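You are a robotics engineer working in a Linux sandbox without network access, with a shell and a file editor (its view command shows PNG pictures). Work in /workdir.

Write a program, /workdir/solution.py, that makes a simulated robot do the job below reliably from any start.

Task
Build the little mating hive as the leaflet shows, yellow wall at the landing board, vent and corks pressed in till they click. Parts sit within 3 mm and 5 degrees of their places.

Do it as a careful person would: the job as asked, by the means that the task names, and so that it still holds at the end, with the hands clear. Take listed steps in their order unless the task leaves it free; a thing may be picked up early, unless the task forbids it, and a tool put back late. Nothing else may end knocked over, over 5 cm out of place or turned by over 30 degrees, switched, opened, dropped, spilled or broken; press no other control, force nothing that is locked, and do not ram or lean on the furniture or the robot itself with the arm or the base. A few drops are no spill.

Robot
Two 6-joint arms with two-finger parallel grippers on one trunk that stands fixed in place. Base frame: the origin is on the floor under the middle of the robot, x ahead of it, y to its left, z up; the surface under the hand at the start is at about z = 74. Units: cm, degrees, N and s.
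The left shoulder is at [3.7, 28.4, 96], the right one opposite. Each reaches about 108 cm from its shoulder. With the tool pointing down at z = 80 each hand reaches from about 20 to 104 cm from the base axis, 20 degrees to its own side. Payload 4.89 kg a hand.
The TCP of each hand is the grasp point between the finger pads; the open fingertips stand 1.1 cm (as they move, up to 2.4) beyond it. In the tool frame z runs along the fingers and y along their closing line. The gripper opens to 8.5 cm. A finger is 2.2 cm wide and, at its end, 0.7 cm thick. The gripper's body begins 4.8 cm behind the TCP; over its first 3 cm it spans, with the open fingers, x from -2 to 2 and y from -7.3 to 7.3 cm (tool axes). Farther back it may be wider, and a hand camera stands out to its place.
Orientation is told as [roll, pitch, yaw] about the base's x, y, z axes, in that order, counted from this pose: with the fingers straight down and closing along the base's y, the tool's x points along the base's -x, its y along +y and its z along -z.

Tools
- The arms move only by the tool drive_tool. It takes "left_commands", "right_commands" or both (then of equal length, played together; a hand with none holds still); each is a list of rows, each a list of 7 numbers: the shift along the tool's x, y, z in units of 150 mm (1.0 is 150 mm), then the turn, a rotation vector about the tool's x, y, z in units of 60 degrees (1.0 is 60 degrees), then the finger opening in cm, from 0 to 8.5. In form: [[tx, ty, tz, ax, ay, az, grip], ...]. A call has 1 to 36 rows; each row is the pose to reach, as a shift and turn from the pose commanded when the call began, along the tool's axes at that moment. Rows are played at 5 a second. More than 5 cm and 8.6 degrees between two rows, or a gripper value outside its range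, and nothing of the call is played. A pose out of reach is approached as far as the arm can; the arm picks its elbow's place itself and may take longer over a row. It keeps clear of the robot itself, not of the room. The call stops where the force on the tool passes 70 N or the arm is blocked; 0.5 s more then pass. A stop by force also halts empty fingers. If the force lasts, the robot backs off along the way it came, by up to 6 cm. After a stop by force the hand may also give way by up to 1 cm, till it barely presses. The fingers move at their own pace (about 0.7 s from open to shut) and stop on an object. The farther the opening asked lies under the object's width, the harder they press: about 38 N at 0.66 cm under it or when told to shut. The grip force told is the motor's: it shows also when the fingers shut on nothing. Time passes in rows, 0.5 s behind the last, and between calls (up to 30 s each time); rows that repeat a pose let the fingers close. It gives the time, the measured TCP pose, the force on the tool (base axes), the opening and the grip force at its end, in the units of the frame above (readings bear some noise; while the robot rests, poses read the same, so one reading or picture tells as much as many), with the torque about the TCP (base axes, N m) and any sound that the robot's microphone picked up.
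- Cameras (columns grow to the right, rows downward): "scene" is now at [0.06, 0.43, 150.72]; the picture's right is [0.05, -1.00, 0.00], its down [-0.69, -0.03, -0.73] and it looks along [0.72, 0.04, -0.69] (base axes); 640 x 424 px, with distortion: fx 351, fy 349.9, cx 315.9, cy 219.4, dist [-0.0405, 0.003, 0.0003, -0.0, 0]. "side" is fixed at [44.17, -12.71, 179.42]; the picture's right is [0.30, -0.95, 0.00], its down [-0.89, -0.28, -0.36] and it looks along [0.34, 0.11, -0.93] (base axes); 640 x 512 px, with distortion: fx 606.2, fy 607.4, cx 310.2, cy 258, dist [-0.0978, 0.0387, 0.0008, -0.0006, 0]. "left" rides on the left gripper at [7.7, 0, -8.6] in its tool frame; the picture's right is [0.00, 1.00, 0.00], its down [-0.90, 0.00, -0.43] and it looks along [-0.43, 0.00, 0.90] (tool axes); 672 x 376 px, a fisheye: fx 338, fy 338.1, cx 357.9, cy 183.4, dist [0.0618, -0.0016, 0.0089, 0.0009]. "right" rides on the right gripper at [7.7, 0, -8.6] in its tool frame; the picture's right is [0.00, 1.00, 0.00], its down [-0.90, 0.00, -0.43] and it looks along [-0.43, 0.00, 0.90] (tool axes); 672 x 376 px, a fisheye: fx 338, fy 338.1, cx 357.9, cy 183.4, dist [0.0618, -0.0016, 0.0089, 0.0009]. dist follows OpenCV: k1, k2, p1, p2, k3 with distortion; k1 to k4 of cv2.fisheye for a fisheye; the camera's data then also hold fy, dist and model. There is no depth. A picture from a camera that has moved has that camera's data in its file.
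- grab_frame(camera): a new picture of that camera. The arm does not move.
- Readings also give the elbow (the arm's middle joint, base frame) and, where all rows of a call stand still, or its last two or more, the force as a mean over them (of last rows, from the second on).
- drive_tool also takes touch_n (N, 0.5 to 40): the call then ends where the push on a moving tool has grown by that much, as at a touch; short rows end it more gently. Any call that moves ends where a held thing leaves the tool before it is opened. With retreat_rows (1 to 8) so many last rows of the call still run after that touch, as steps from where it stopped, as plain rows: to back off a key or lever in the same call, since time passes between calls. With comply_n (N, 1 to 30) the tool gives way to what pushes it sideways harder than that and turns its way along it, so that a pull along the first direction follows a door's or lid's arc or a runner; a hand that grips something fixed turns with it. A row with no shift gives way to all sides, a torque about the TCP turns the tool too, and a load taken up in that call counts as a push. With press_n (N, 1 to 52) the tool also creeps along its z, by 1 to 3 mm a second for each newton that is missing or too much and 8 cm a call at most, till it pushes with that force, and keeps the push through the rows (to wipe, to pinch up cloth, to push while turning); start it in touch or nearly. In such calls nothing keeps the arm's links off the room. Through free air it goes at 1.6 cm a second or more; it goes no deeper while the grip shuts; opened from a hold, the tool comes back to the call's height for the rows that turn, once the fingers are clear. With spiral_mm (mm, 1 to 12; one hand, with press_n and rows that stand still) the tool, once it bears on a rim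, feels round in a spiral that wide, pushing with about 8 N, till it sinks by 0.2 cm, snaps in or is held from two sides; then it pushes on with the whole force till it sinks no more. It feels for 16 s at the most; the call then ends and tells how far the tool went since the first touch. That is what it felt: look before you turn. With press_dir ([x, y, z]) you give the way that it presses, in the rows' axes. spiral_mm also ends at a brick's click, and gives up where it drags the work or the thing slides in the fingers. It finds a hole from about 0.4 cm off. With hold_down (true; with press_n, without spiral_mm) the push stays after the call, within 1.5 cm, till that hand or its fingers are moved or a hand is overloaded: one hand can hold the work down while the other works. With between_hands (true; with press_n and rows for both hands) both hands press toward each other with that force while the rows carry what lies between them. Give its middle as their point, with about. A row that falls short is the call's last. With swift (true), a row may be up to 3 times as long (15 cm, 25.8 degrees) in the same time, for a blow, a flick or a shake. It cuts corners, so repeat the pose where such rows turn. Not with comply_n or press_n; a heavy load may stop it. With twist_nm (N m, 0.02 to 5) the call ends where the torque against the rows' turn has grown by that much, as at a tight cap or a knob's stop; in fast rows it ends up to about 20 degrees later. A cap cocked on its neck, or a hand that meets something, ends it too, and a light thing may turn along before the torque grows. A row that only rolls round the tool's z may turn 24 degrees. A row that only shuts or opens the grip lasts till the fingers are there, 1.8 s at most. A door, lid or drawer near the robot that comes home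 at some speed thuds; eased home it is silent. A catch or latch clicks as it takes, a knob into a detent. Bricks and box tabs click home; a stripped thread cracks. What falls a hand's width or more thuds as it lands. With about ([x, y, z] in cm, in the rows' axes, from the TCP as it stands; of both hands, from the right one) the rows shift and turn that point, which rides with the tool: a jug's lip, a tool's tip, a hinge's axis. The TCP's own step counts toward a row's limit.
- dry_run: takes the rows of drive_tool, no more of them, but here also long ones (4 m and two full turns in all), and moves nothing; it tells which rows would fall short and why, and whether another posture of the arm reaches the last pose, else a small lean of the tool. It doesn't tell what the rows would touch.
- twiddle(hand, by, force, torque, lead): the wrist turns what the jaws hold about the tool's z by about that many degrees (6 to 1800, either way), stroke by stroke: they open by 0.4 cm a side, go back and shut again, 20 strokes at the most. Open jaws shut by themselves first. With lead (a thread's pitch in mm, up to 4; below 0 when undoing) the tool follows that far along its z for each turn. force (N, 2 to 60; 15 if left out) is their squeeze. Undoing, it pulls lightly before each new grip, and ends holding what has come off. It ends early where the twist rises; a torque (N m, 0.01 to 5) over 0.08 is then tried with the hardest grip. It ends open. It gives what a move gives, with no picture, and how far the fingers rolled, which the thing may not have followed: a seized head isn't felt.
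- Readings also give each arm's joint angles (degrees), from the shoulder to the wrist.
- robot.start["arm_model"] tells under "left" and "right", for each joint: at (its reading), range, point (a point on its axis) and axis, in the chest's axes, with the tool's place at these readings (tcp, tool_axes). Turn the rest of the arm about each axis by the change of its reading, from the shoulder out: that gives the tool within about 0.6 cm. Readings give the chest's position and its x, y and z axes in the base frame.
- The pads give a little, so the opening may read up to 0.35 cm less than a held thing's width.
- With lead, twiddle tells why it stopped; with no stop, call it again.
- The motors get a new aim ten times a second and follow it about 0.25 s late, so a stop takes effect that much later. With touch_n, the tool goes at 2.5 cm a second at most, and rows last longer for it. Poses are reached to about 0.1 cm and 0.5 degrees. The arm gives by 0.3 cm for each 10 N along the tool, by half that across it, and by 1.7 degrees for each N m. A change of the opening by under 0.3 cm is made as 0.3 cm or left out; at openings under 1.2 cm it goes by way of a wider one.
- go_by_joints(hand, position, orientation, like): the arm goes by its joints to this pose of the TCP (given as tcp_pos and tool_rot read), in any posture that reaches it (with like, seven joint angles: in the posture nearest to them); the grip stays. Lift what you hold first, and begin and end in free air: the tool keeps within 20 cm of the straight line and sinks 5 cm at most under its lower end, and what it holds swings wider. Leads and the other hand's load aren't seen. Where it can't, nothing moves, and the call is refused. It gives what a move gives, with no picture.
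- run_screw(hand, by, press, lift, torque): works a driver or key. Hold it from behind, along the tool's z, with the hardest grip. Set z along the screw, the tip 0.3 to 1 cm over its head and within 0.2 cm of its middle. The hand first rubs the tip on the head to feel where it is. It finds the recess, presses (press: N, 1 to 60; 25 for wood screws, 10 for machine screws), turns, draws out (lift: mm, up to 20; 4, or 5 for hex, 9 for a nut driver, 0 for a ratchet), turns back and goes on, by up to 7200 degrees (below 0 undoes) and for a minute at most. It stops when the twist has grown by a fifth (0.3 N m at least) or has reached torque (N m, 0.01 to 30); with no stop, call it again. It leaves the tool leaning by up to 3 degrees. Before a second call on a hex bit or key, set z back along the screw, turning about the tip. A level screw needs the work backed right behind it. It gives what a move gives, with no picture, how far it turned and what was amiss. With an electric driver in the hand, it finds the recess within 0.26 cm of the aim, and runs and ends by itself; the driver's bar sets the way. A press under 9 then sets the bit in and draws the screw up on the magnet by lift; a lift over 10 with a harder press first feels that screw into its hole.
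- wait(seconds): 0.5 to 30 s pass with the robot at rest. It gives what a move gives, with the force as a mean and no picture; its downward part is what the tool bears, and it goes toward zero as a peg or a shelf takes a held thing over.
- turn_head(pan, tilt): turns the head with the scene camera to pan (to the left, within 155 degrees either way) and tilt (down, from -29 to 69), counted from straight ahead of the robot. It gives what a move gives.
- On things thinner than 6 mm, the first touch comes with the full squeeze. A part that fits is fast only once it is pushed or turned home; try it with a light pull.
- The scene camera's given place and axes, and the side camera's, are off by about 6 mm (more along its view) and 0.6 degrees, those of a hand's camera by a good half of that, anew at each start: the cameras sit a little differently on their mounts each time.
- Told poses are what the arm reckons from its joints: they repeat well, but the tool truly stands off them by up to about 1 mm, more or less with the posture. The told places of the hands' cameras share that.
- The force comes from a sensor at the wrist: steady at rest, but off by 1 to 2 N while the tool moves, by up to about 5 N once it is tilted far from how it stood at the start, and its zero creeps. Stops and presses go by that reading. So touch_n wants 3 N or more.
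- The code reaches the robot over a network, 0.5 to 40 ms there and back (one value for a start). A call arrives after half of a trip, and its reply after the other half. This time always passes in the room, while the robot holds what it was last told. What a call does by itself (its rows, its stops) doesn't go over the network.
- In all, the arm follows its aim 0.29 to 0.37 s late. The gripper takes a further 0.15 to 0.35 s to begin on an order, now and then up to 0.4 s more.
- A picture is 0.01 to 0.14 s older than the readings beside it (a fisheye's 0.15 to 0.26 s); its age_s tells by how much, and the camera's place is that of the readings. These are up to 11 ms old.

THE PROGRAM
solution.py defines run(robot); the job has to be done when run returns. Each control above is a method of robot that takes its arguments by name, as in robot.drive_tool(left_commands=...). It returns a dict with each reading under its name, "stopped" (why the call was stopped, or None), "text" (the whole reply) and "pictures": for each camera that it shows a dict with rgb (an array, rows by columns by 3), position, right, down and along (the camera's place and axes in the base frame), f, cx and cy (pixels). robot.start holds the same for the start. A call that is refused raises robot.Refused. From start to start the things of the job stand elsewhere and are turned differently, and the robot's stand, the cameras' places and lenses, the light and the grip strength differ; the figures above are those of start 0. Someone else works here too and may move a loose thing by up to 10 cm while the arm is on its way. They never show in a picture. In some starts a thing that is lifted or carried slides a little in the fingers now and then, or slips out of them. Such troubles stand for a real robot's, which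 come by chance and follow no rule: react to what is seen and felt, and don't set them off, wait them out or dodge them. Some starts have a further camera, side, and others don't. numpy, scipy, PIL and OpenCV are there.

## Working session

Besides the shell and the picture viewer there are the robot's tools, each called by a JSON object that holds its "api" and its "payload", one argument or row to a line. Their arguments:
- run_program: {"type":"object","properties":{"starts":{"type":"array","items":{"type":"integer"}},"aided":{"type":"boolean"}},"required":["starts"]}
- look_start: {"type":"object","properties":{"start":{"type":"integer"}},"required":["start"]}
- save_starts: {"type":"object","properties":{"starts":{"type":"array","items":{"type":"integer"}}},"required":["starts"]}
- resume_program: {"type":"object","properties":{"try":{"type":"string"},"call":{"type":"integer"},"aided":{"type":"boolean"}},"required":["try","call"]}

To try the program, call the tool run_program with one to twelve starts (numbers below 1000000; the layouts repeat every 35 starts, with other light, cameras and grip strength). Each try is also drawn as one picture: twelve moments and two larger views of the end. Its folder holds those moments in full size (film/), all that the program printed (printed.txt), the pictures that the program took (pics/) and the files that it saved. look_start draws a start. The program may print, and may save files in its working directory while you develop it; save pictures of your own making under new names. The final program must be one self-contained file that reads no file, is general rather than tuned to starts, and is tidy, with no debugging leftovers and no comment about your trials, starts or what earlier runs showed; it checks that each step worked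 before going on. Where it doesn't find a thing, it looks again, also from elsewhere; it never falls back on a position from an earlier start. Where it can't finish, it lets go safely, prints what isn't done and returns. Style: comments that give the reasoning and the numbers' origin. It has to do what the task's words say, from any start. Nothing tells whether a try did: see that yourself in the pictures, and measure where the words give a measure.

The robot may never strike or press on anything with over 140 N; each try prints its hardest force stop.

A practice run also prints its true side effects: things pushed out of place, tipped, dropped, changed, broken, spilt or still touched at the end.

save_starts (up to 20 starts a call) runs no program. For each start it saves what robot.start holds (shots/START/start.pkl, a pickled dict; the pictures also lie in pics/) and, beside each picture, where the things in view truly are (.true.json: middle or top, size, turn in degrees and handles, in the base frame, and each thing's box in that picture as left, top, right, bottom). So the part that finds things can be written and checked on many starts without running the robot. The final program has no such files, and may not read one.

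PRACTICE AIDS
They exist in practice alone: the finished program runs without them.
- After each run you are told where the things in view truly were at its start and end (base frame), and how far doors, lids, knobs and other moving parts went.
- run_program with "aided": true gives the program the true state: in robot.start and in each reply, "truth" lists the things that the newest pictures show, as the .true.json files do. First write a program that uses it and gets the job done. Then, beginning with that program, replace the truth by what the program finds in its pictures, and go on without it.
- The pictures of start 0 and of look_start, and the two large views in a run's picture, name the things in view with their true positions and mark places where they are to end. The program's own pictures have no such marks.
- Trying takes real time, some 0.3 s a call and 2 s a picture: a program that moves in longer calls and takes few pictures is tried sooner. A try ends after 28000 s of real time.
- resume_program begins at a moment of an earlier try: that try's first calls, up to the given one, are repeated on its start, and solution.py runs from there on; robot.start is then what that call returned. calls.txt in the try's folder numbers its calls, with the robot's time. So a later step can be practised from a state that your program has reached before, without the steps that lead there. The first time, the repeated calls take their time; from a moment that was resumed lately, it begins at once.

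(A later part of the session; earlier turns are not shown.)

View /workdir/tmp/g1.png

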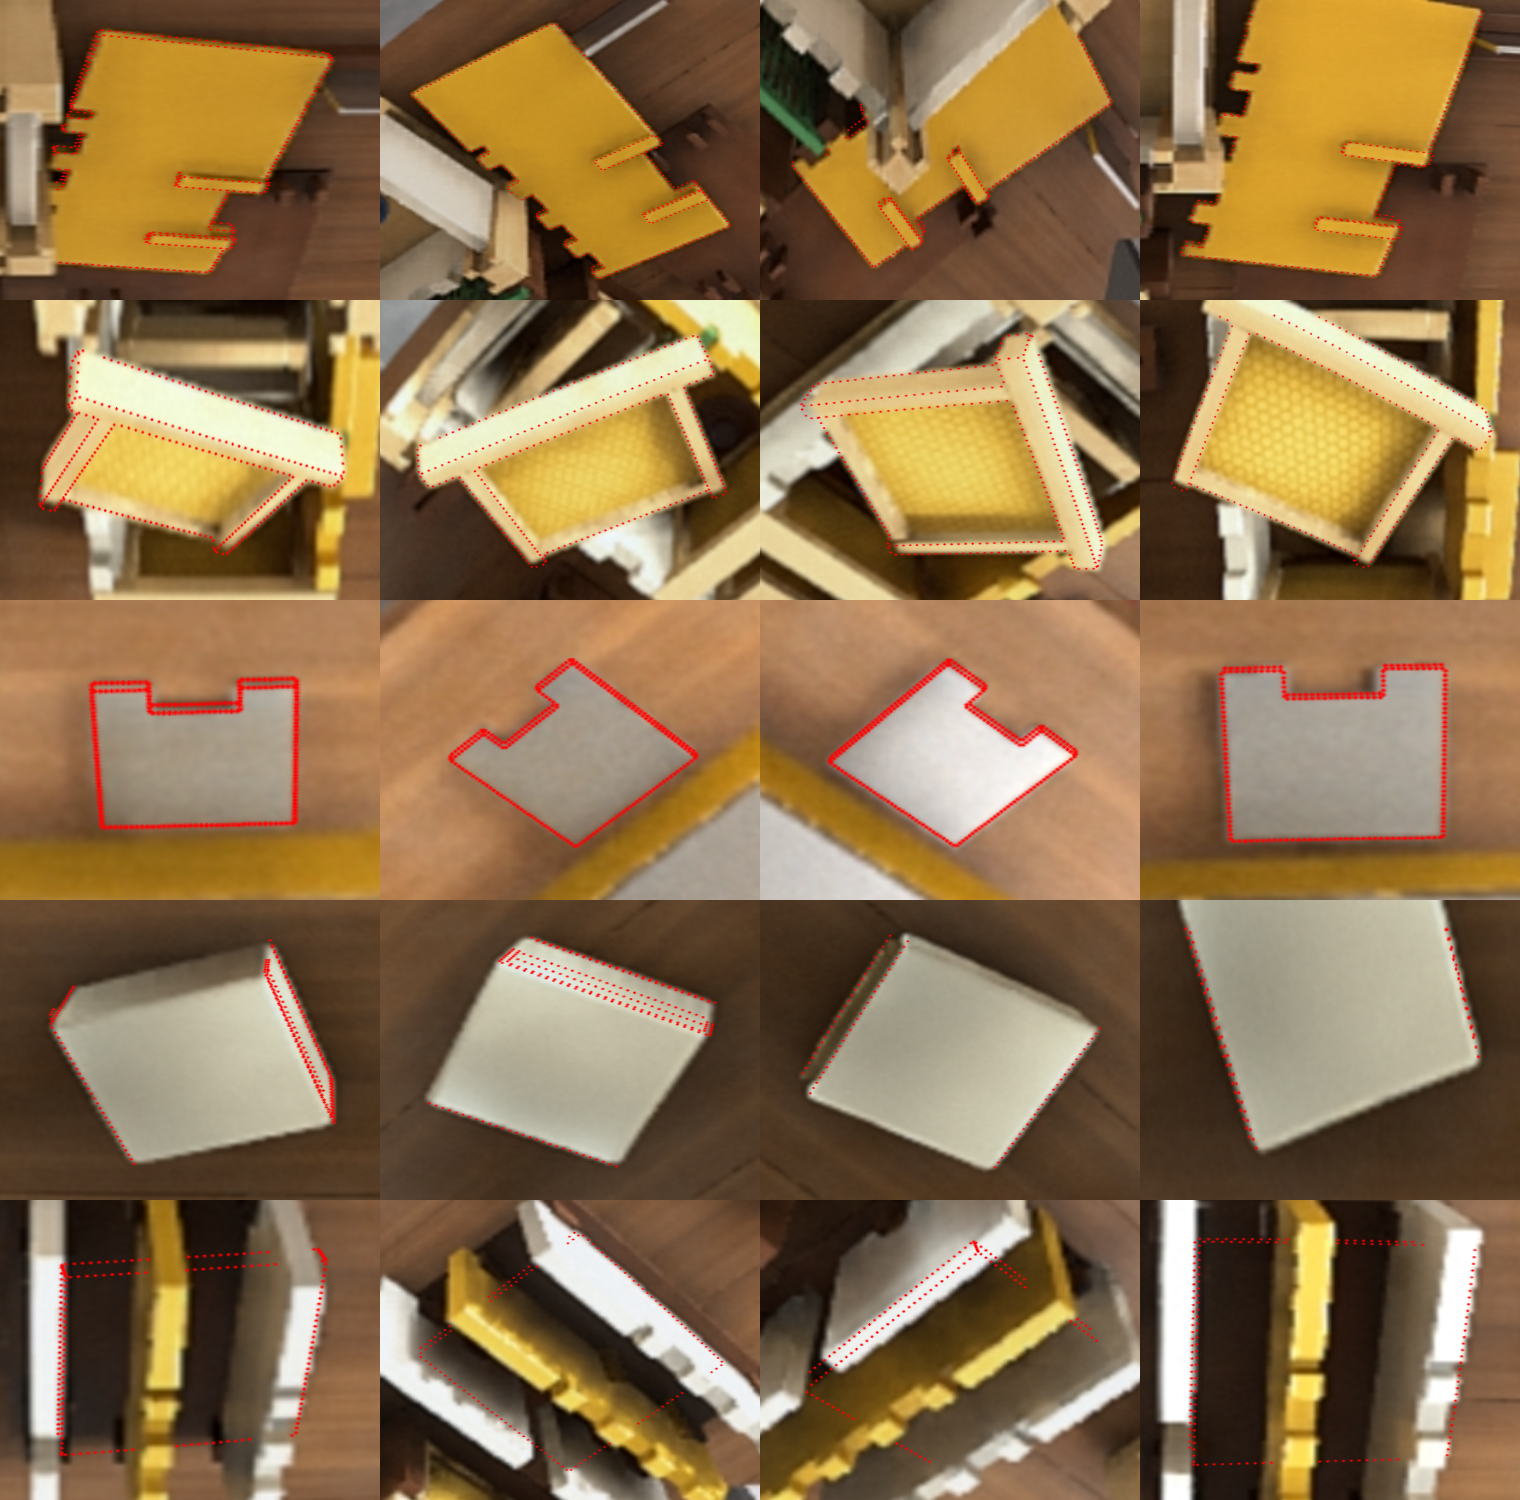

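```bash
cd /workdir && wc -l src/*.py
```

```text
   16 src/00_head.py
  133 src/10_geometry.py
  138 src/20_parts.py
  188 src/30_arm.py
  160 src/40_vision.py
  172 src/50_finding.py
   96 src/55_space.py
  128 src/60_bench.py
  281 src/70_planning.py
  543 src/80_job.py
 1855 total
```

```bash
cd /workdir && cat src/00_head.py src/10_geometry.py src/20_parts.py
```

```text
"""Builds the mating hive of the leaflet with two arms and their hand cameras.

Units are cm, degrees and N.  A pose is a 4 x 4 matrix.
"""
import copy
import functools
import itertools
import re

import cv2
import numpy as np
from scipy.linalg import block_diag
from scipy.spatial import KDTree
from scipy.spatial.transform import Rotation

TABLE = 74.0                                # height of the table top, as the task gives it


# ---------------------------------------------------------------- geometry

def frame(x=0., y=0., z=0., yaw=0., pitch=0., roll=0.):
    pose = np.eye(4)
    if yaw or pitch or roll:
        pose[:3, :3] = Rotation.from_euler('xyz', [roll, pitch, yaw], degrees=True).as_matrix()
    pose[:3, 3] = x, y, z
    return pose


def screw(motion):
    """The pose that a shift and a rotation vector (six numbers) stand for."""
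    pose = np.eye(4)
    pose[:3, :3] = Rotation.from_rotvec(np.array(motion[3:], float), degrees=True).as_matrix()
    pose[:3, 3] = motion[:3]
    return pose


def screws(motions):
    poses = np.tile(np.eye(4), (len(motions), 1, 1))
    poses[:, :3, :3], poses[:, :3, 3] = Rotation.from_rotvec(motions[:, 3:], degrees=True).as_matrix(), motions[:, :3]
    return poses


def between(first, second):
    """The shift and rotation vector that lead from one pose to another, in the first one's axes."""
    step = inverse(first) @ second
    return np.r_[step[:3, 3], Rotation.from_matrix(step[:3, :3]).as_rotvec(degrees=True)]


def inverse(pose):
    return np.linalg.inv(pose)


def carry(pose, points):
    return np.asarray(points, float) @ pose[:3, :3].T + pose[:3, 3]


def shifted(pose, shift):
    pose = pose.copy()
    pose[..., :3, 3] += shift
    return pose


def raised(pose, height):
    return shifted(pose, [0, 0, height])


def heading(pose):
    return np.degrees(np.arctan2(pose[..., 1, 0], pose[..., 0, 0]))


def wrap(angle):
    return (angle + 180) % 360 - 180


def norm(vectors):
    return np.linalg.norm(vectors, axis=-1)


def unit(vectors):
    return vectors / np.maximum(norm(vectors), 1e-9)[..., None]


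def dot(first, second):
    return np.sum(first * second, axis=-1)


def box(x0, x1, y0, y1, z0, z1):
    return [[min(x0, x1), min(y0, y1), z0], [max(x0, x1), max(y0, y1), z1]]


def mirrored(x0, x1, y0, y1, z0, z1, xs=(1, -1), ys=(1, -1)):
    return [box(a * x0, a * x1, b * y0, b * y1, z0, z1) for a in xs for b in ys]


def slab(half_x, half_y, z0, z1):
    return box(-half_x, half_x, -half_y, half_y, z0, z1)


def solids(pose, boxes):
    """Boxes of one body as rows of 15 numbers: middle, half sizes and axes, in the pose's parent frame."""
    boxes = np.asarray(boxes, float).reshape(-1, 2, 3)
    return np.hstack([carry(pose, boxes.mean(1)), (boxes[:, 1] - boxes[:, 0]) / 2,
                      np.tile(pose[:3, :3].T.ravel(), (len(boxes), 1))])


def joined(groups):
    return np.vstack([np.zeros((0, 15)), *groups])


def clearance(first, second, enough=3.0):
    """The least room between two sets of solids (separating axes; below 0 where they overlap)."""
    def spans(rows):
        return np.einsum('ni,nij->nj', rows[:, 3:6], abs(rows[:, 6:].reshape(-1, 3, 3)))

    apart = abs(first[:, None, :3] - second[None, :, :3]) - spans(first)[:, None] - spans(second)[None]
    i, j = np.nonzero(apart.max(2) < enough)
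    if not len(i):
        return enough
    a, b = first[i], second[j]
    axes_a, axes_b = a[:, 6:].reshape(-1, 3, 3), b[:, 6:].reshape(-1, 3, 3)
    crossed = np.cross(axes_a[:, :, None], axes_b[:, None]).reshape(-1, 9, 3)
    axes = np.concatenate([axes_a, axes_b, unit(crossed) * (norm(crossed) > 1e-3)[..., None]], 1)
    room = (abs(dot(axes, (a[:, :3] - b[:, :3])[:, None]))
            - dot(abs(axes @ axes_a.transpose(0, 2, 1)), a[:, None, 3:6])
            - dot(abs(axes @ axes_b.transpose(0, 2, 1)), b[:, None, 3:6]))
    room[norm(axes) < 0.5] = -np.inf
    return min(enough, room.max(1).min())


def depths(eye, ways, rows):
    """How far one gets from the eye along each way (unit vectors) before meeting one of the solids."""
    nearest = np.full(len(ways), 1e4)
    middles = rows[:, :3] - eye
    # Only the ways that meet a solid's bounding ball need the exact test.
    tangents = dot(middles, middles) - dot(rows[:, 3:6], rows[:, 3:6])
    way, row = np.nonzero(ways @ middles.T > np.where(tangents > 0, np.sqrt(abs(tangents)), -np.inf))
    axes = rows[:, 6:].reshape(-1, 3, 3)
    middle, half = np.einsum('nij,nj->ni', axes, middles)[row], rows[row, 3:6]
    speed = np.einsum('nij,nj->ni', axes[row], ways[way]) + 1e-9
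    one, other = (middle - half) / speed, (middle + half) / speed
    enter, leave = np.minimum(one, other).max(1), np.maximum(one, other).min(1)
    met = (enter < leave) & (leave > 0)
    np.minimum.at(nearest, way[met], enter[met])
    return nearest


def hidden(eye, points, rows):
    """Which points lie behind one of the solids, seen from the eye."""
    return depths(eye, unit(points - eye), rows) < norm(points - eye)


# ---------------------------------------------------------------- the parts
# All sizes were measured in the hand cameras' pictures.  A part's frame has its origin under
# the middle of its foot, x along its length and z up.  The floor's frame is the hive's: the
# landing board lies at -y and the feeder's rib at +x.

DECK, RIM, POST_TOP = 1.6, 11.2, 13.8       # tops of the floor plate, the walls and the posts
FRAME_NOTCHES, EXCLUDER_NOTCH = (-8.2, -5.0, -1.8, 1.4), 3.8
ENTRANCE = -3.4                             # x of the entrance, the gate and the vent's hole


class Shape:
    """Boxes and upright discs (x, y, radius, bottom, top), with round holes (x, y, radius, top).

    The edges are sampled once: each sample has a place, a direction and the normals of the two
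    faces that meet in it.
    """

    def __init__(self, boxes=(), discs=(), holes=(), rounded=False, spacing=0.3, least=1):
        self.boxes = np.array(list(boxes) + [box(x - r, x + r, y - r, y + r, z0, z1) for x, y, r, z0, z1 in discs])
        cores = [box(x - 0.7 * r, x + 0.7 * r, y - 0.7 * r, y + 0.7 * r, z0, z1) for x, y, r, z0, z1 in discs]
        self.opaque = np.array(list(boxes) + cores)
        self.discs, self.holes, self.round = discs, holes, not boxes
        self.low, self.high = self.boxes[:, 0].min(0), self.boxes[:, 1].max(0)
        samples = []
        for corners, way, ends in itertools.product(np.array(boxes, float), range(2 if rounded else 3),
                                                    itertools.product((0, 1), (0, 1))):
            axes = np.eye(3)[[way, (way + 1) % 3, (way + 2) % 3]]
            start = dot(axes, corners[[0, *ends]]) @ axes
            length = (corners[1] - corners[0])[way]
            for along in np.linspace(0, length, 2 * max(least, int(length / spacing)) + 1)[1::2]:
                samples.append([start + along * axes[0], axes[0], axes[1] * (2 * ends[0] - 1), axes[2] * (2 * ends[1] - 1)])
        rings = [(x, y, r, z, 1, up) for x, y, r, z0, z1 in discs for z, up in ((z0, -1), (z1, 1))]
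        for x, y, r, z, outward, up in rings + [(*hole, -1, 1) for hole in holes]:
            for angle in np.linspace(0, 2 * np.pi, 48, endpoint=False):
                spoke = np.array([np.cos(angle), np.sin(angle), 0])
                samples.append([[x, y, z] + r * spoke, [-spoke[1], spoke[0], 0], outward * spoke, [0, 0, up]])
        samples = np.array(samples, float)
        place, _, one, other = samples.transpose(1, 0, 2)
        # Where a neighbouring box carries a face on, there is no edge to see.
        self.edges = samples[~np.any([self.contains(place + 0.06 * side)
                                      for side in (one - other, other - one, one + other)], 0)]

    def contains(self, points):
        points = points[..., None, :]
        inside = ((points >= self.opaque[:, 0]) & (points <= self.opaque[:, 1])).all(-1).any(-1)
        for x, y, r, z0, z1 in self.discs:
            inside |= (norm(points[..., 0, :2] - [x, y]) < r) & (points[..., 0, 2] >= z0) & (points[..., 0, 2] <= z1)
        for x, y, r, _ in self.holes:
            inside &= norm(points[..., 0, :2] - [x, y]) > r
        return inside

    def plus(self, other, pose):
        """This shape with another one built in, which stands square to it."""
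        both = copy.copy(self)
        both.boxes = np.vstack([self.boxes, np.sort(carry(pose, other.boxes), 1)])
        both.opaque = np.vstack([self.opaque, np.sort(carry(pose, other.opaque), 1)])
        edges = other.edges @ pose[:3, :3].T
        edges[:, 0] += pose[:3, 3]
        both.edges = np.vstack([self.edges, edges])
        return both


def long_wall(front):
    """A long wall with notches for the frames and the excluder; the front one has entrance and rails."""
    cuts = [x + side * 0.91 for x in FRAME_NOTCHES for side in (-1, 1)] + [EXCLUDER_NOTCH - 0.36, EXCLUDER_NOTCH + 0.36]
    teeth = [box(x0, x1, -0.5, 0.5, 8.7, 9.6) for x0, x1 in np.reshape([-9.85, *cuts, 9.85], (-1, 2))]
    if not front:
        return teeth + [slab(9.85, 0.5, 0, 8.7)]
    rails = mirrored(2.3, 3.2, -1.3, -1.0, 0, 4.0, ys=(1,)) + mirrored(2.8, 3.2, -1.0, -0.5, 0, 4.0, ys=(1,))
    return teeth + [slab(9.85, 0.5, 1.3, 8.7), box(-9.85, ENTRANCE - 2, -0.5, 0.5, 0, 1.3),
                    box(ENTRANCE + 2, 9.85, -0.5, 0.5, 0, 1.3), *np.add(rails, [ENTRANCE, 0, 0])]


SHAPES = {
    'floor': Shape([slab(11.6, 6.8, 0.4, DECK), box(-7.6, 0.8, -9.8, -6.8, 0.4, DECK), box(4.4, 4.83, -4, 4, DECK, 2.4),
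                    *mirrored(9.95, 11.6, 5.15, 6.8, DECK, POST_TOP), *mirrored(9.35, 9.95, 6.25, 6.8, DECK, POST_TOP),
                    *mirrored(11.05, 11.6, 4.55, 5.15, DECK, POST_TOP), *mirrored(9.35, 9.95, 4.55, 5.15, DECK, POST_TOP)],
                   holes=[(ENTRANCE, 0, 1.52, DECK)]),
    'vent': Shape(discs=[(0, 0, 1.45, 0, 0.6), (0, 0, 2.0, 0.6, 0.9), (0, 0, 0.8, 0.9, 2.0)]),
    'end wall': Shape([slab(5.05, 0.5, 0, 9.6)], least=10),
    'yellow wall': Shape(long_wall(True)),
    'white wall': Shape(long_wall(False)),
    'gate': Shape([box(-2.7, 2.7, -0.2, 0.2, 0.9, 5.6), *mirrored(1.2, 2.7, -0.2, 0.2, 0, 0.9, ys=(1,))], spacing=0.15),
    'feeder': Shape([*mirrored(-4.4, 4.4, 2.15, 2.4, 0, 8.8, xs=(1,)), *mirrored(4.15, 4.4, -2.15, 2.15, 0, 8.8, ys=(1,)),
                     slab(4.15, 0.5, 0.3, 9.4)], rounded=True),
    'excluder': Shape([slab(5.1, 0.3, 0, 8.6), slab(6.2, 0.3, 8.6, 9.5)]),
    'frame': Shape([slab(6.2, 0.85, 7.5, 8.4), *mirrored(4.2, 4.9, -0.8, 0.8, 0, 7.5, ys=(1,)), slab(4.2, 0.2, 0, 7.5)]),
    'crown board': Shape([slab(9.25, 6.2, 0, 0.7), *mirrored(9.25, 11.0, -4.45, 4.45, 0, 0.7, ys=(1,)), slab(0.8, 4.5, 0.7, 2.2)],
                         holes=[(-5, 0, 1.2, 0.7), (5, 0, 1.2, 0.7)]),
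    'cork': Shape(discs=[(0, 0, 1.15, 0, 0.6), (0, 0, 1.5, 0.6, 2.0)]),
    'roof': Shape([slab(12.45, 7.65, 0, 3.75), slab(3.95, 0.85, 3.75, 5.75)]),
}

# The racks that hold the parts which cannot stand alone.  Each begins with its plate, which lies on the table.
RACKS = {
    'end wall': [slab(5.0, 2.0, -0.5, 0), *mirrored(0.7, 2.5, 0.6, 1.3, 0, 2.5)],
    **dict.fromkeys(('yellow wall', 'white wall'), [slab(9.3, 2.3, -0.5, 0), *mirrored(7.2, 9.1, 0.6, 1.3, 0, 2.5)]),
    'gate': [slab(3.7, 1.5, -0.4, 0), *mirrored(-3.7, 3.7, 0.25, 1.5, 0, 1.6, xs=(1,))],
    'excluder': [slab(6.6, 2.0, -0.7, -0.2), *mirrored(5.3, 6.6, -1.6, 1.6, -0.2, 8.6, ys=(1,)),
                 *mirrored(5.3, 6.6, 0.4, 1.6, 8.6, 9.4)],
    'frame': [slab(6.6, 1.8, -1.8, -1.3), *mirrored(5.3, 6.6, -1.8, 1.8, -1.3, 7.5, ys=(1,))],
}

# The leaflet's steps from 2 on: each part with its place in the hive.
STEPS = [('vent', frame(ENTRANCE, 0, DECK - 0.6)),
         ('end wall', frame(10.5, 0, DECK, 90)), ('end wall', frame(-10.5, 0, DECK, 90)),
         ('white wall', frame(0, 5.7, DECK)), ('yellow wall', frame(0, -5.7, DECK)),
         ('gate', frame(ENTRANCE, -6.45, DECK)), ('feeder', frame(7.4, 0, DECK, 90)),
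         ('excluder', frame(EXCLUDER_NOTCH, 0, RIM - 9.5, 90)),
         *[('frame', frame(x, 0, RIM - 8.4, 90)) for x in FRAME_NOTCHES],
         ('crown board', frame(0, 0, RIM)), ('cork', frame(5, 0, RIM + 0.1)), ('cork', frame(-5, 0, RIM + 0.1)),
         ('roof', frame(0, 0, POST_TOP - 3.0))]

# The heights of a part's foot at which it may catch on its way down: post tops, rim, rails, notches, rib, holes.
ENTRIES = {
    'vent': (DECK,), 'end wall': (POST_TOP,), 'white wall': (POST_TOP,), 'yellow wall': (POST_TOP,),
    'gate': (DECK + 4.0,), 'feeder': (POST_TOP, RIM, 2.4), 'excluder': (RIM, RIM - 8.6), 'frame': (RIM, RIM - 7.5),
    'crown board': (POST_TOP,), 'cork': (RIM + 0.7,), 'roof': (POST_TOP,),
}


class Part:
    """A part and where it is.  While an arm holds it, its pose is the one in that arm's tool frame."""

    def __init__(self, name, pose, shape=None, arm=None):
        self.name, self.pose, self.arm = name, pose, arm
        self.shape = shape or SHAPES[name]
        self.support = self.hits = 0.0      # the share and the number of its edge samples that the last fit found
        self.home = pose                    # where it stood before it was last taken
        self.grip, self.clicked = None, False

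    def seen_from(self, view):
        return view.tools[self.arm] @ self.pose if self.arm else self.pose

    def solids(self):
        return solids(self.pose, self.shape.boxes)
```

```bash
cd /workdir && cat src/30_arm.py src/60_bench.py
```

```text
# ---------------------------------------------------------------- arm and hand

DOWN = np.diag([-1., 1., -1., 1.])          # the tool's axes with roll, pitch and yaw at zero
EYE = np.array([7.7, 0., -8.6])             # the hand camera in the tool frame
SHOULDER = np.array([6., 42., 96.])         # where the left arm's first two axes cross (arm_model)
WRIST_TO_TCP, WRIST_LINK, WRIST_OFFSET = 24.2, 10.0, 12.7      # from arm_model
STRETCH = 81.4                              # upper arm and forearm make 81.7; the elbow keeps a bend
TWIST = 168.0                               # the last joint ends at 175


def tool(x, y, z, yaw=0., tilt=0.):
    """A tool pose.  A positive tilt points the fingers away from the camera's side."""
    return frame(x, y, z, yaw, -tilt) @ DOWN


def fingertip(gap):
    """How far the tips stand beyond the TCP: they swing on 5.9 cm links, from 2.4 shut to 1.1 open."""
    return np.sqrt(5.9 ** 2 - (gap / 2 - 0.5) ** 2) - 3.47


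def finger_boxes(gap):
    """Pads, finger backs and links in the tool frame, measured in pictures of the other hand."""
    inner, tip = gap / 2, fingertip(gap)
    both = dict(xs=(1,), ys=(1, -1))
    return (mirrored(-1.1, 1.1, inner, inner + 0.65, tip - 3.75, tip, **both)
            + mirrored(-0.8, 0.8, inner + 0.65, inner + 1.25, tip - 3.75, tip - 0.65, **both)
            + mirrored(-1.35, 1.35, inner + 0.1, inner + 3.0, tip - 5.5, tip - 3.5, **both))


def hand_boxes(gap):
    """The whole hand: fingers, linkage, palm, body, the plug on one side and the camera on the other."""
    return finger_boxes(gap) + [
        *mirrored(-1.9, 1.9, gap / 2, 6.0 + 0.15 * gap, -8.0, fingertip(gap) - 5.2, xs=(1,)),
        slab(2.0, 6.0 + 0.15 * gap, -10.0, -4.8), slab(3.8, 4.2, -24.0, -9.5),
        box(-5.6, -3.0, -2.0, 2.0, -12.0, -7.9), box(6.2, 9.9, -4.5, 4.5, -12.5, -8.0)]


def posture(side, poses):
    """Inverse kinematics as far as planning needs it, for one pose or many.

    Gives the distance that upper arm and forearm span, the last joint's angle, the middle of
    the wrist and the horizontal axis that the shoulder, elbow and first wrist joint share.
    """
    sign = 1 if side == 'left' else -1
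    along = poses[..., :3, 2]
    wrist = poses[..., :3, 3] - WRIST_TO_TCP * along
    out = wrist - SHOULDER * [1, sign, 1]
    azimuth = np.arctan2(out[..., 1], out[..., 0]) + sign * np.arcsin(
        WRIST_OFFSET / np.maximum(norm(out[..., :2]), WRIST_OFFSET))
    axis = np.stack([-np.sin(azimuth), np.cos(azimuth), 0 * azimuth], -1)
    link = unit(np.cross(along, axis))
    stretch = norm(out - WRIST_LINK * link + sign * WRIST_OFFSET * axis)
    back = -poses[..., :3, 0]
    twist = np.degrees(np.arctan2(dot(back, np.cross(link, along)), dot(back, link)))
    return stretch, twist, wrist - WRIST_LINK * link, sign * axis


def spare_reach(side, poses):
    """By how many cm the arm could reach farther; below 0 where a pose is out of its range."""
    stretch, twist, _, _ = posture(side, poses)
    return np.minimum(STRETCH - stretch, TWIST - abs(twist))


def arm_solids(side, pose, gap):
    """The hand and the wrist's housings (12 cm thick), which come low when the tool tilts outward."""
    _, _, wrist, axis = posture(side, pose)
    housing = frame(*wrist, yaw=np.degrees(np.arctan2(axis[1], axis[0])))
    return joined([solids(pose, hand_boxes(gap)), solids(housing, [box(-6, 18, -6, 6, -6, 6)])])


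def blend(first, second, turn, count):
    """Poses along a straight line, turning about the vertical by the given angle on the way."""
    start, end = Rotation.from_matrix(first[:3, :3]), Rotation.from_matrix(second[:3, :3])
    rest = (start.inv() * Rotation.from_euler('z', -turn, degrees=True) * end).as_rotvec()
    share = np.linspace(0, 1, count + 1)[1:, None]
    poses = np.tile(np.eye(4), (count, 1, 1))
    poses[:, :3, :3] = (Rotation.from_euler('z', share * turn, degrees=True) * start
                        * Rotation.from_rotvec(share * rest)).as_matrix()
    poses[:, :3, 3] = first[:3, 3] + share * (second[:3, 3] - first[:3, 3])
    return poses


def line(side, first, second, step=4.5):
    """Rows from one pose to another, turning the way round that the last joint allows."""
    def bearing(pose):
        _, twist, _, axis = posture(side, pose)
        forward = np.degrees(np.arctan2(axis[1], axis[0])) - (90 if side == 'left' else -90)
        return wrap(forward) + twist

    swing = (second @ inverse(first))[:3, :3]
    turn = np.degrees(np.arctan2(swing[1, 0] - swing[0, 1], swing[0, 0] + swing[1, 1]))
    turn += 360 * round((bearing(second) - bearing(first) - turn) / 360)
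    lean = norm(between(frame(yaw=turn) @ first, second)[3:])
    count = max(norm(second[:3, 3] - first[:3, 3]) / step, np.hypot(turn, 1.5 * lean) / 7.5)
    return list(blend(first, second, turn, int(count) + 1))


class Trouble(Exception):
    """A step did not go as it should."""


class Arm:
    """One arm: keeps the pose it was told to take, as the rows of a call count from there."""

    def __init__(self, robot, side):
        self.robot, self.side = robot, side
        self.holding = 0.0                  # the width of what the fingers hold
        self.heard = set()
        self.note(robot.start)
        self.aim = self.pose
        self.opening = min(8.5, self.gap)
        self.mount = np.zeros(6)            # how the camera sits off its told place
        self.cast = None                    # the table's hue in this camera

    def note(self, reply):
        roll, pitch, yaw = reply[self.side + '_tool_rot']
        self.pose = frame(*reply[self.side + '_tcp_pos'], yaw, pitch, roll) @ DOWN
        self.force = np.array(reply.get(self.side + '_mean force', reply[self.side + '_contact_force']), float)
        self.torque = np.array(reply[self.side + '_wrist_torque'], float)
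        self.gap = reply[self.side + '_finger_gap']
        self.stopped = reply['stopped']
        self.heard.update(re.findall(r'\w+', ' '.join(re.findall(r'heard: (.*)', reply['text']))))

    def play(self, poses, opening=None, **options):
        """Runs through the poses.  True if nothing stopped the arm on the way."""
        if opening is not None:
            self.opening = float(np.clip(opening, 0, 8.5))
        while poses:
            rows = []
            for pose in poses[:36]:
                rows.append(between(self.aim, pose))
                if norm(rows[-1][3:]) > 130:                    # a rotation vector wraps at 180
                    break
            commands = [[*map(float, row[:3] / 15), *map(float, row[3:] / 60), self.opening] for row in rows]
            try:
                self.note(self.robot.drive_tool(**{self.side + '_commands': commands}, **options))
            except self.robot.Refused as refusal:
                raise Trouble('a move of the %s arm was refused: %s' % (self.side, refusal)) from refusal
            ended = self.stopped or 'press_n' in options
            self.aim, poses = (self.pose, []) if ended else (poses[len(rows) - 1], poses[len(rows):])
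            if self.holding and (self.gap < self.holding - 0.35 or 'left the tool' in (self.stopped or '')):
                self.holding = 0.0
                raise Trouble('the part slipped out of the %s hand' % self.side)
        return not self.stopped

    def move(self, pose, opening=None, step=4.5, rest=1, **options):
        return self.play(line(self.side, self.aim, pose, step) + [pose] * rest, opening, **options)

    def recount(self):
        """In free air the arm stands within 0.1 cm and 0.5 degrees of its aim.  If not, a stop or a press has shifted the aim."""
        error = between(self.aim, self.pose)
        lost = norm(error[:3]) > 0.13 or norm(error[3:]) > 0.6
        if lost:
            self.aim = self.pose
        return lost

    def sweep(self, poses, opening=None):
        """A move through free air, which nothing should stop.  It ends at rest, so that a picture can follow."""
        goal = poses[-1]
        for _ in range(3):
            if not self.play(poses + [goal] * 4, opening):
                break
            self.recount()
            if norm(between(goal, self.aim)[:3]) < 0.7:
                return
            poses = line(self.side, self.aim, goal, 2.0)
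        raise Trouble('the %s arm did not arrive: %s' % (self.side, self.stopped))

    def rise(self, height):
        self.sweep(line(self.side, self.aim, raised(self.aim, height), 2.0))

    def line_up(self, pose):
        """A short, exact move in free air."""
        for _ in range(2):
            if not self.move(pose, step=2.0, rest=2) or not self.recount():
                break

    def grasp(self, width):
        """Shuts the fingers.  True if they stop at that width; the pads give by up to 0.35 cm."""
        self.play([self.aim], 0)
        self.holding = self.gap if -0.4 < self.gap - width < 0.25 else 0.0
        return self.holding > 0

    def release(self, opening):
        self.holding = 0.0
        self.play([self.aim], opening)


# ---------------------------------------------------------------- what stands on the table

# The leaflet's parts, those first that are hardest to mistake for another.
BILL = ['roof', 'floor', 'crown board', 'feeder', 'yellow wall', 'excluder', *['frame'] * 4, 'white wall',
        'end wall', 'end wall', 'gate', 'vent', 'cork', 'cork']
AREA = (45, -70), (112, 85)                 # the part of the room that the hands can work in


def rest_pose(name):
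    return frame(z=TABLE - (RACKS[name][0][0][2] if name in RACKS else 0))


def resting_poses(name):
    """The ways in which a part may come to rest on the bare table."""
    return [frame(z=TABLE)]


class Bench:
    """The parts, their racks and whatever else is in the way."""

    def __init__(self):
        self.parts, self.racks = [], {}
        self.foreign = joined([])
        self.margins = np.full((1, 1), np.inf)      # how far each cell of the area lies inside the table's edge

    def named(self, *names):
        return [part for part in self.parts if part.name in names]

    def nearest(self, name, pose):
        return min(self.named(name), key=lambda part: norm(part.pose[:3, 3] - pose[:3, 3]), default=None)

    def standing(self, but=(), core=False):
        """The solids of the racks and of the parts that no hand holds."""
        return joined([solids(part.pose, part.shape.opaque if core else part.shape.boxes)
                       for part in self.parts if not part.arm and part not in but] + list(self.racks.values()))

    def obstacles(self, but=()):
        top = solids(np.eye(4), [[[*AREA[0], TABLE - 5], [*AREA[1], TABLE]]])
        return joined([self.standing(but), self.foreign, top])

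    def covers(self, view, but=()):
        return joined([view.hands] + [solids(part.seen_from(view), part.shape.opaque)
                                      for part in self.parts if part.arm and part not in but])

    def scenery(self, view, part):
        """What may hide a part in a view."""
        if part.name == 'pads':
            return joined([])
        return joined([self.covers(view, [part]), self.standing([part], core=True)])

    def chart(self, views, area=AREA, but=()):
        return Chart(views, *area, lambda view: joined([self.covers(view), self.standing(but, core=True)]))

    def find(self, name, shape, chart, rest, but=()):
        """The best place for such a part that no known part takes, or None if nothing looks like it."""
        taken = self.standing(but, core=True)

        def scenery(view, part):
            rack = solids(part.pose, RACKS[name] if rest[2, 2] > 0.9 and rest[2, 3] > TABLE else [])
            return joined([self.covers(view), taken, rack])

        vacant = (found for found in chart.candidates(shape, PAINT.get(name, 'pale'), rest)
                  if self.room(found[1][:2, 3]) > 1 and clearance(solids(found[1], shape.opaque), taken) > -0.3)
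        merits = {}
        for score, pose in itertools.islice(vacant, 16):
            part = Part(name, pose, shape)
            fit(chart.views, {part: STANDING}, scenery)
            LOG.append('%d/%d/%d'%(100*score,100*part.support,part.hits))
            # Half of a long wall's upper edges are those of its notches, which show little contrast.
            if score * part.support > (0.1 if name in ('yellow wall', 'white wall') else 0.22):
                merits[part] = score * part.support * part.hits ** 0.5
        best = max(merits, key=merits.get, default=None)
        if best:
            locate(chart.views, best, STANDING, scenery)
        return best if best and best.support > 0.4 else None

    def missing(self):
        return [name for index, name in enumerate(BILL) if BILL[:index].count(name) >= len(self.named(name))]

    def take_stock(self, views, fingers):
        """Finds the parts that are still missing, and fits all parts and the cameras' mounts together.

        Large parts come first: they tell the mounts' turn and what is hidden, which sharpens the chart for the rest.
        """
        for wanted in (BILL[:4], BILL[:13], BILL):
            chart = self.chart(views)
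            for name in filter(wanted.__contains__, self.missing()):
                LOG.append('\n'+name)
                part = self.find(name, SHAPES[name], chart, rest_pose(name))
                if part:
                    self.parts.append(part)
                    if name in RACKS:
                        self.racks[part] = solids(part.pose, RACKS[name])
            doubts = {**{part: STANDING for part in self.parts}, **{part: EXACT for part in fingers}}
            fit(views, doubts, self.scenery, [part.arm for part in fingers], reaches=(5, 3, 2, 1.5, 1.5))
            for part in self.parts:
                part.pose = part.home = frame(*part.pose[:2, 3], yaw=heading(part.pose)) @ rest_pose(part.name)
            self.map_table(self.chart(views))

    def map_table(self, chart):
        """Maps the table, and what stands on it that is no known part."""
        votes, sights = 0, 0
        for view, image, weight in chart.projections(TABLE):
            votes, sights = votes + weight * likeness(image, 'table', view.arm.cast), sights + weight
        seen, share = sights > 0.02, votes / (sights + 1e-6)
        # The table is the convex outline of the largest patch that the views agree on and of the parts.
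        agreed = cv2.morphologyEx(np.uint8(seen & (share > 0.6)), cv2.MORPH_OPEN, np.ones((5, 5)))
        patch = max(cv2.findContours(agreed, cv2.RETR_EXTERNAL, cv2.CHAIN_APPROX_SIMPLE)[0], key=cv2.contourArea)[:, 0]
        outline = np.vstack([patch, *[(part.pose[:2, 3] - AREA[0]) / CELL for part in self.parts]])
        table = cv2.fillConvexPoly(np.zeros_like(agreed), cv2.convexHull(outline.astype(np.int32)), 1)
        self.margins = cv2.distanceTransform(table, cv2.DIST_L2, 5) * CELL
        strange = cv2.morphologyEx(np.uint8(seen & (share < 0.15) & (self.margins > 1.5)), cv2.MORPH_OPEN, np.ones((5, 5)))
        # Each foreign thing counts as twice as tall as it is wide, up to the leaflets' 28 cm, in strips 3 cm wide.
        count, labels, stats, _ = cv2.connectedComponentsWithStats(strange)
        blocks = []
        for label, row in itertools.product(range(1, count), range(0, len(labels), 10)):
            cells = chart.cells[row:row + 10][labels[row:row + 10] == label]
            height = min(28, 2 * CELL * np.sqrt(stats[label, cv2.CC_STAT_AREA]))
            if len(cells):
                blocks.append([[*cells.min(0), TABLE], [*cells.max(0), TABLE + height]])
        self.foreign = solids(np.eye(4), blocks)

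    def room(self, points):
        """How far points lie inside the table's edge."""
        cell = np.clip((np.asarray(points)[..., :2] - AREA[0]) / CELL, 0, np.array(self.margins.shape[::-1]) - 1).astype(int)
        return self.margins[cell[..., 1], cell[..., 0]]
```

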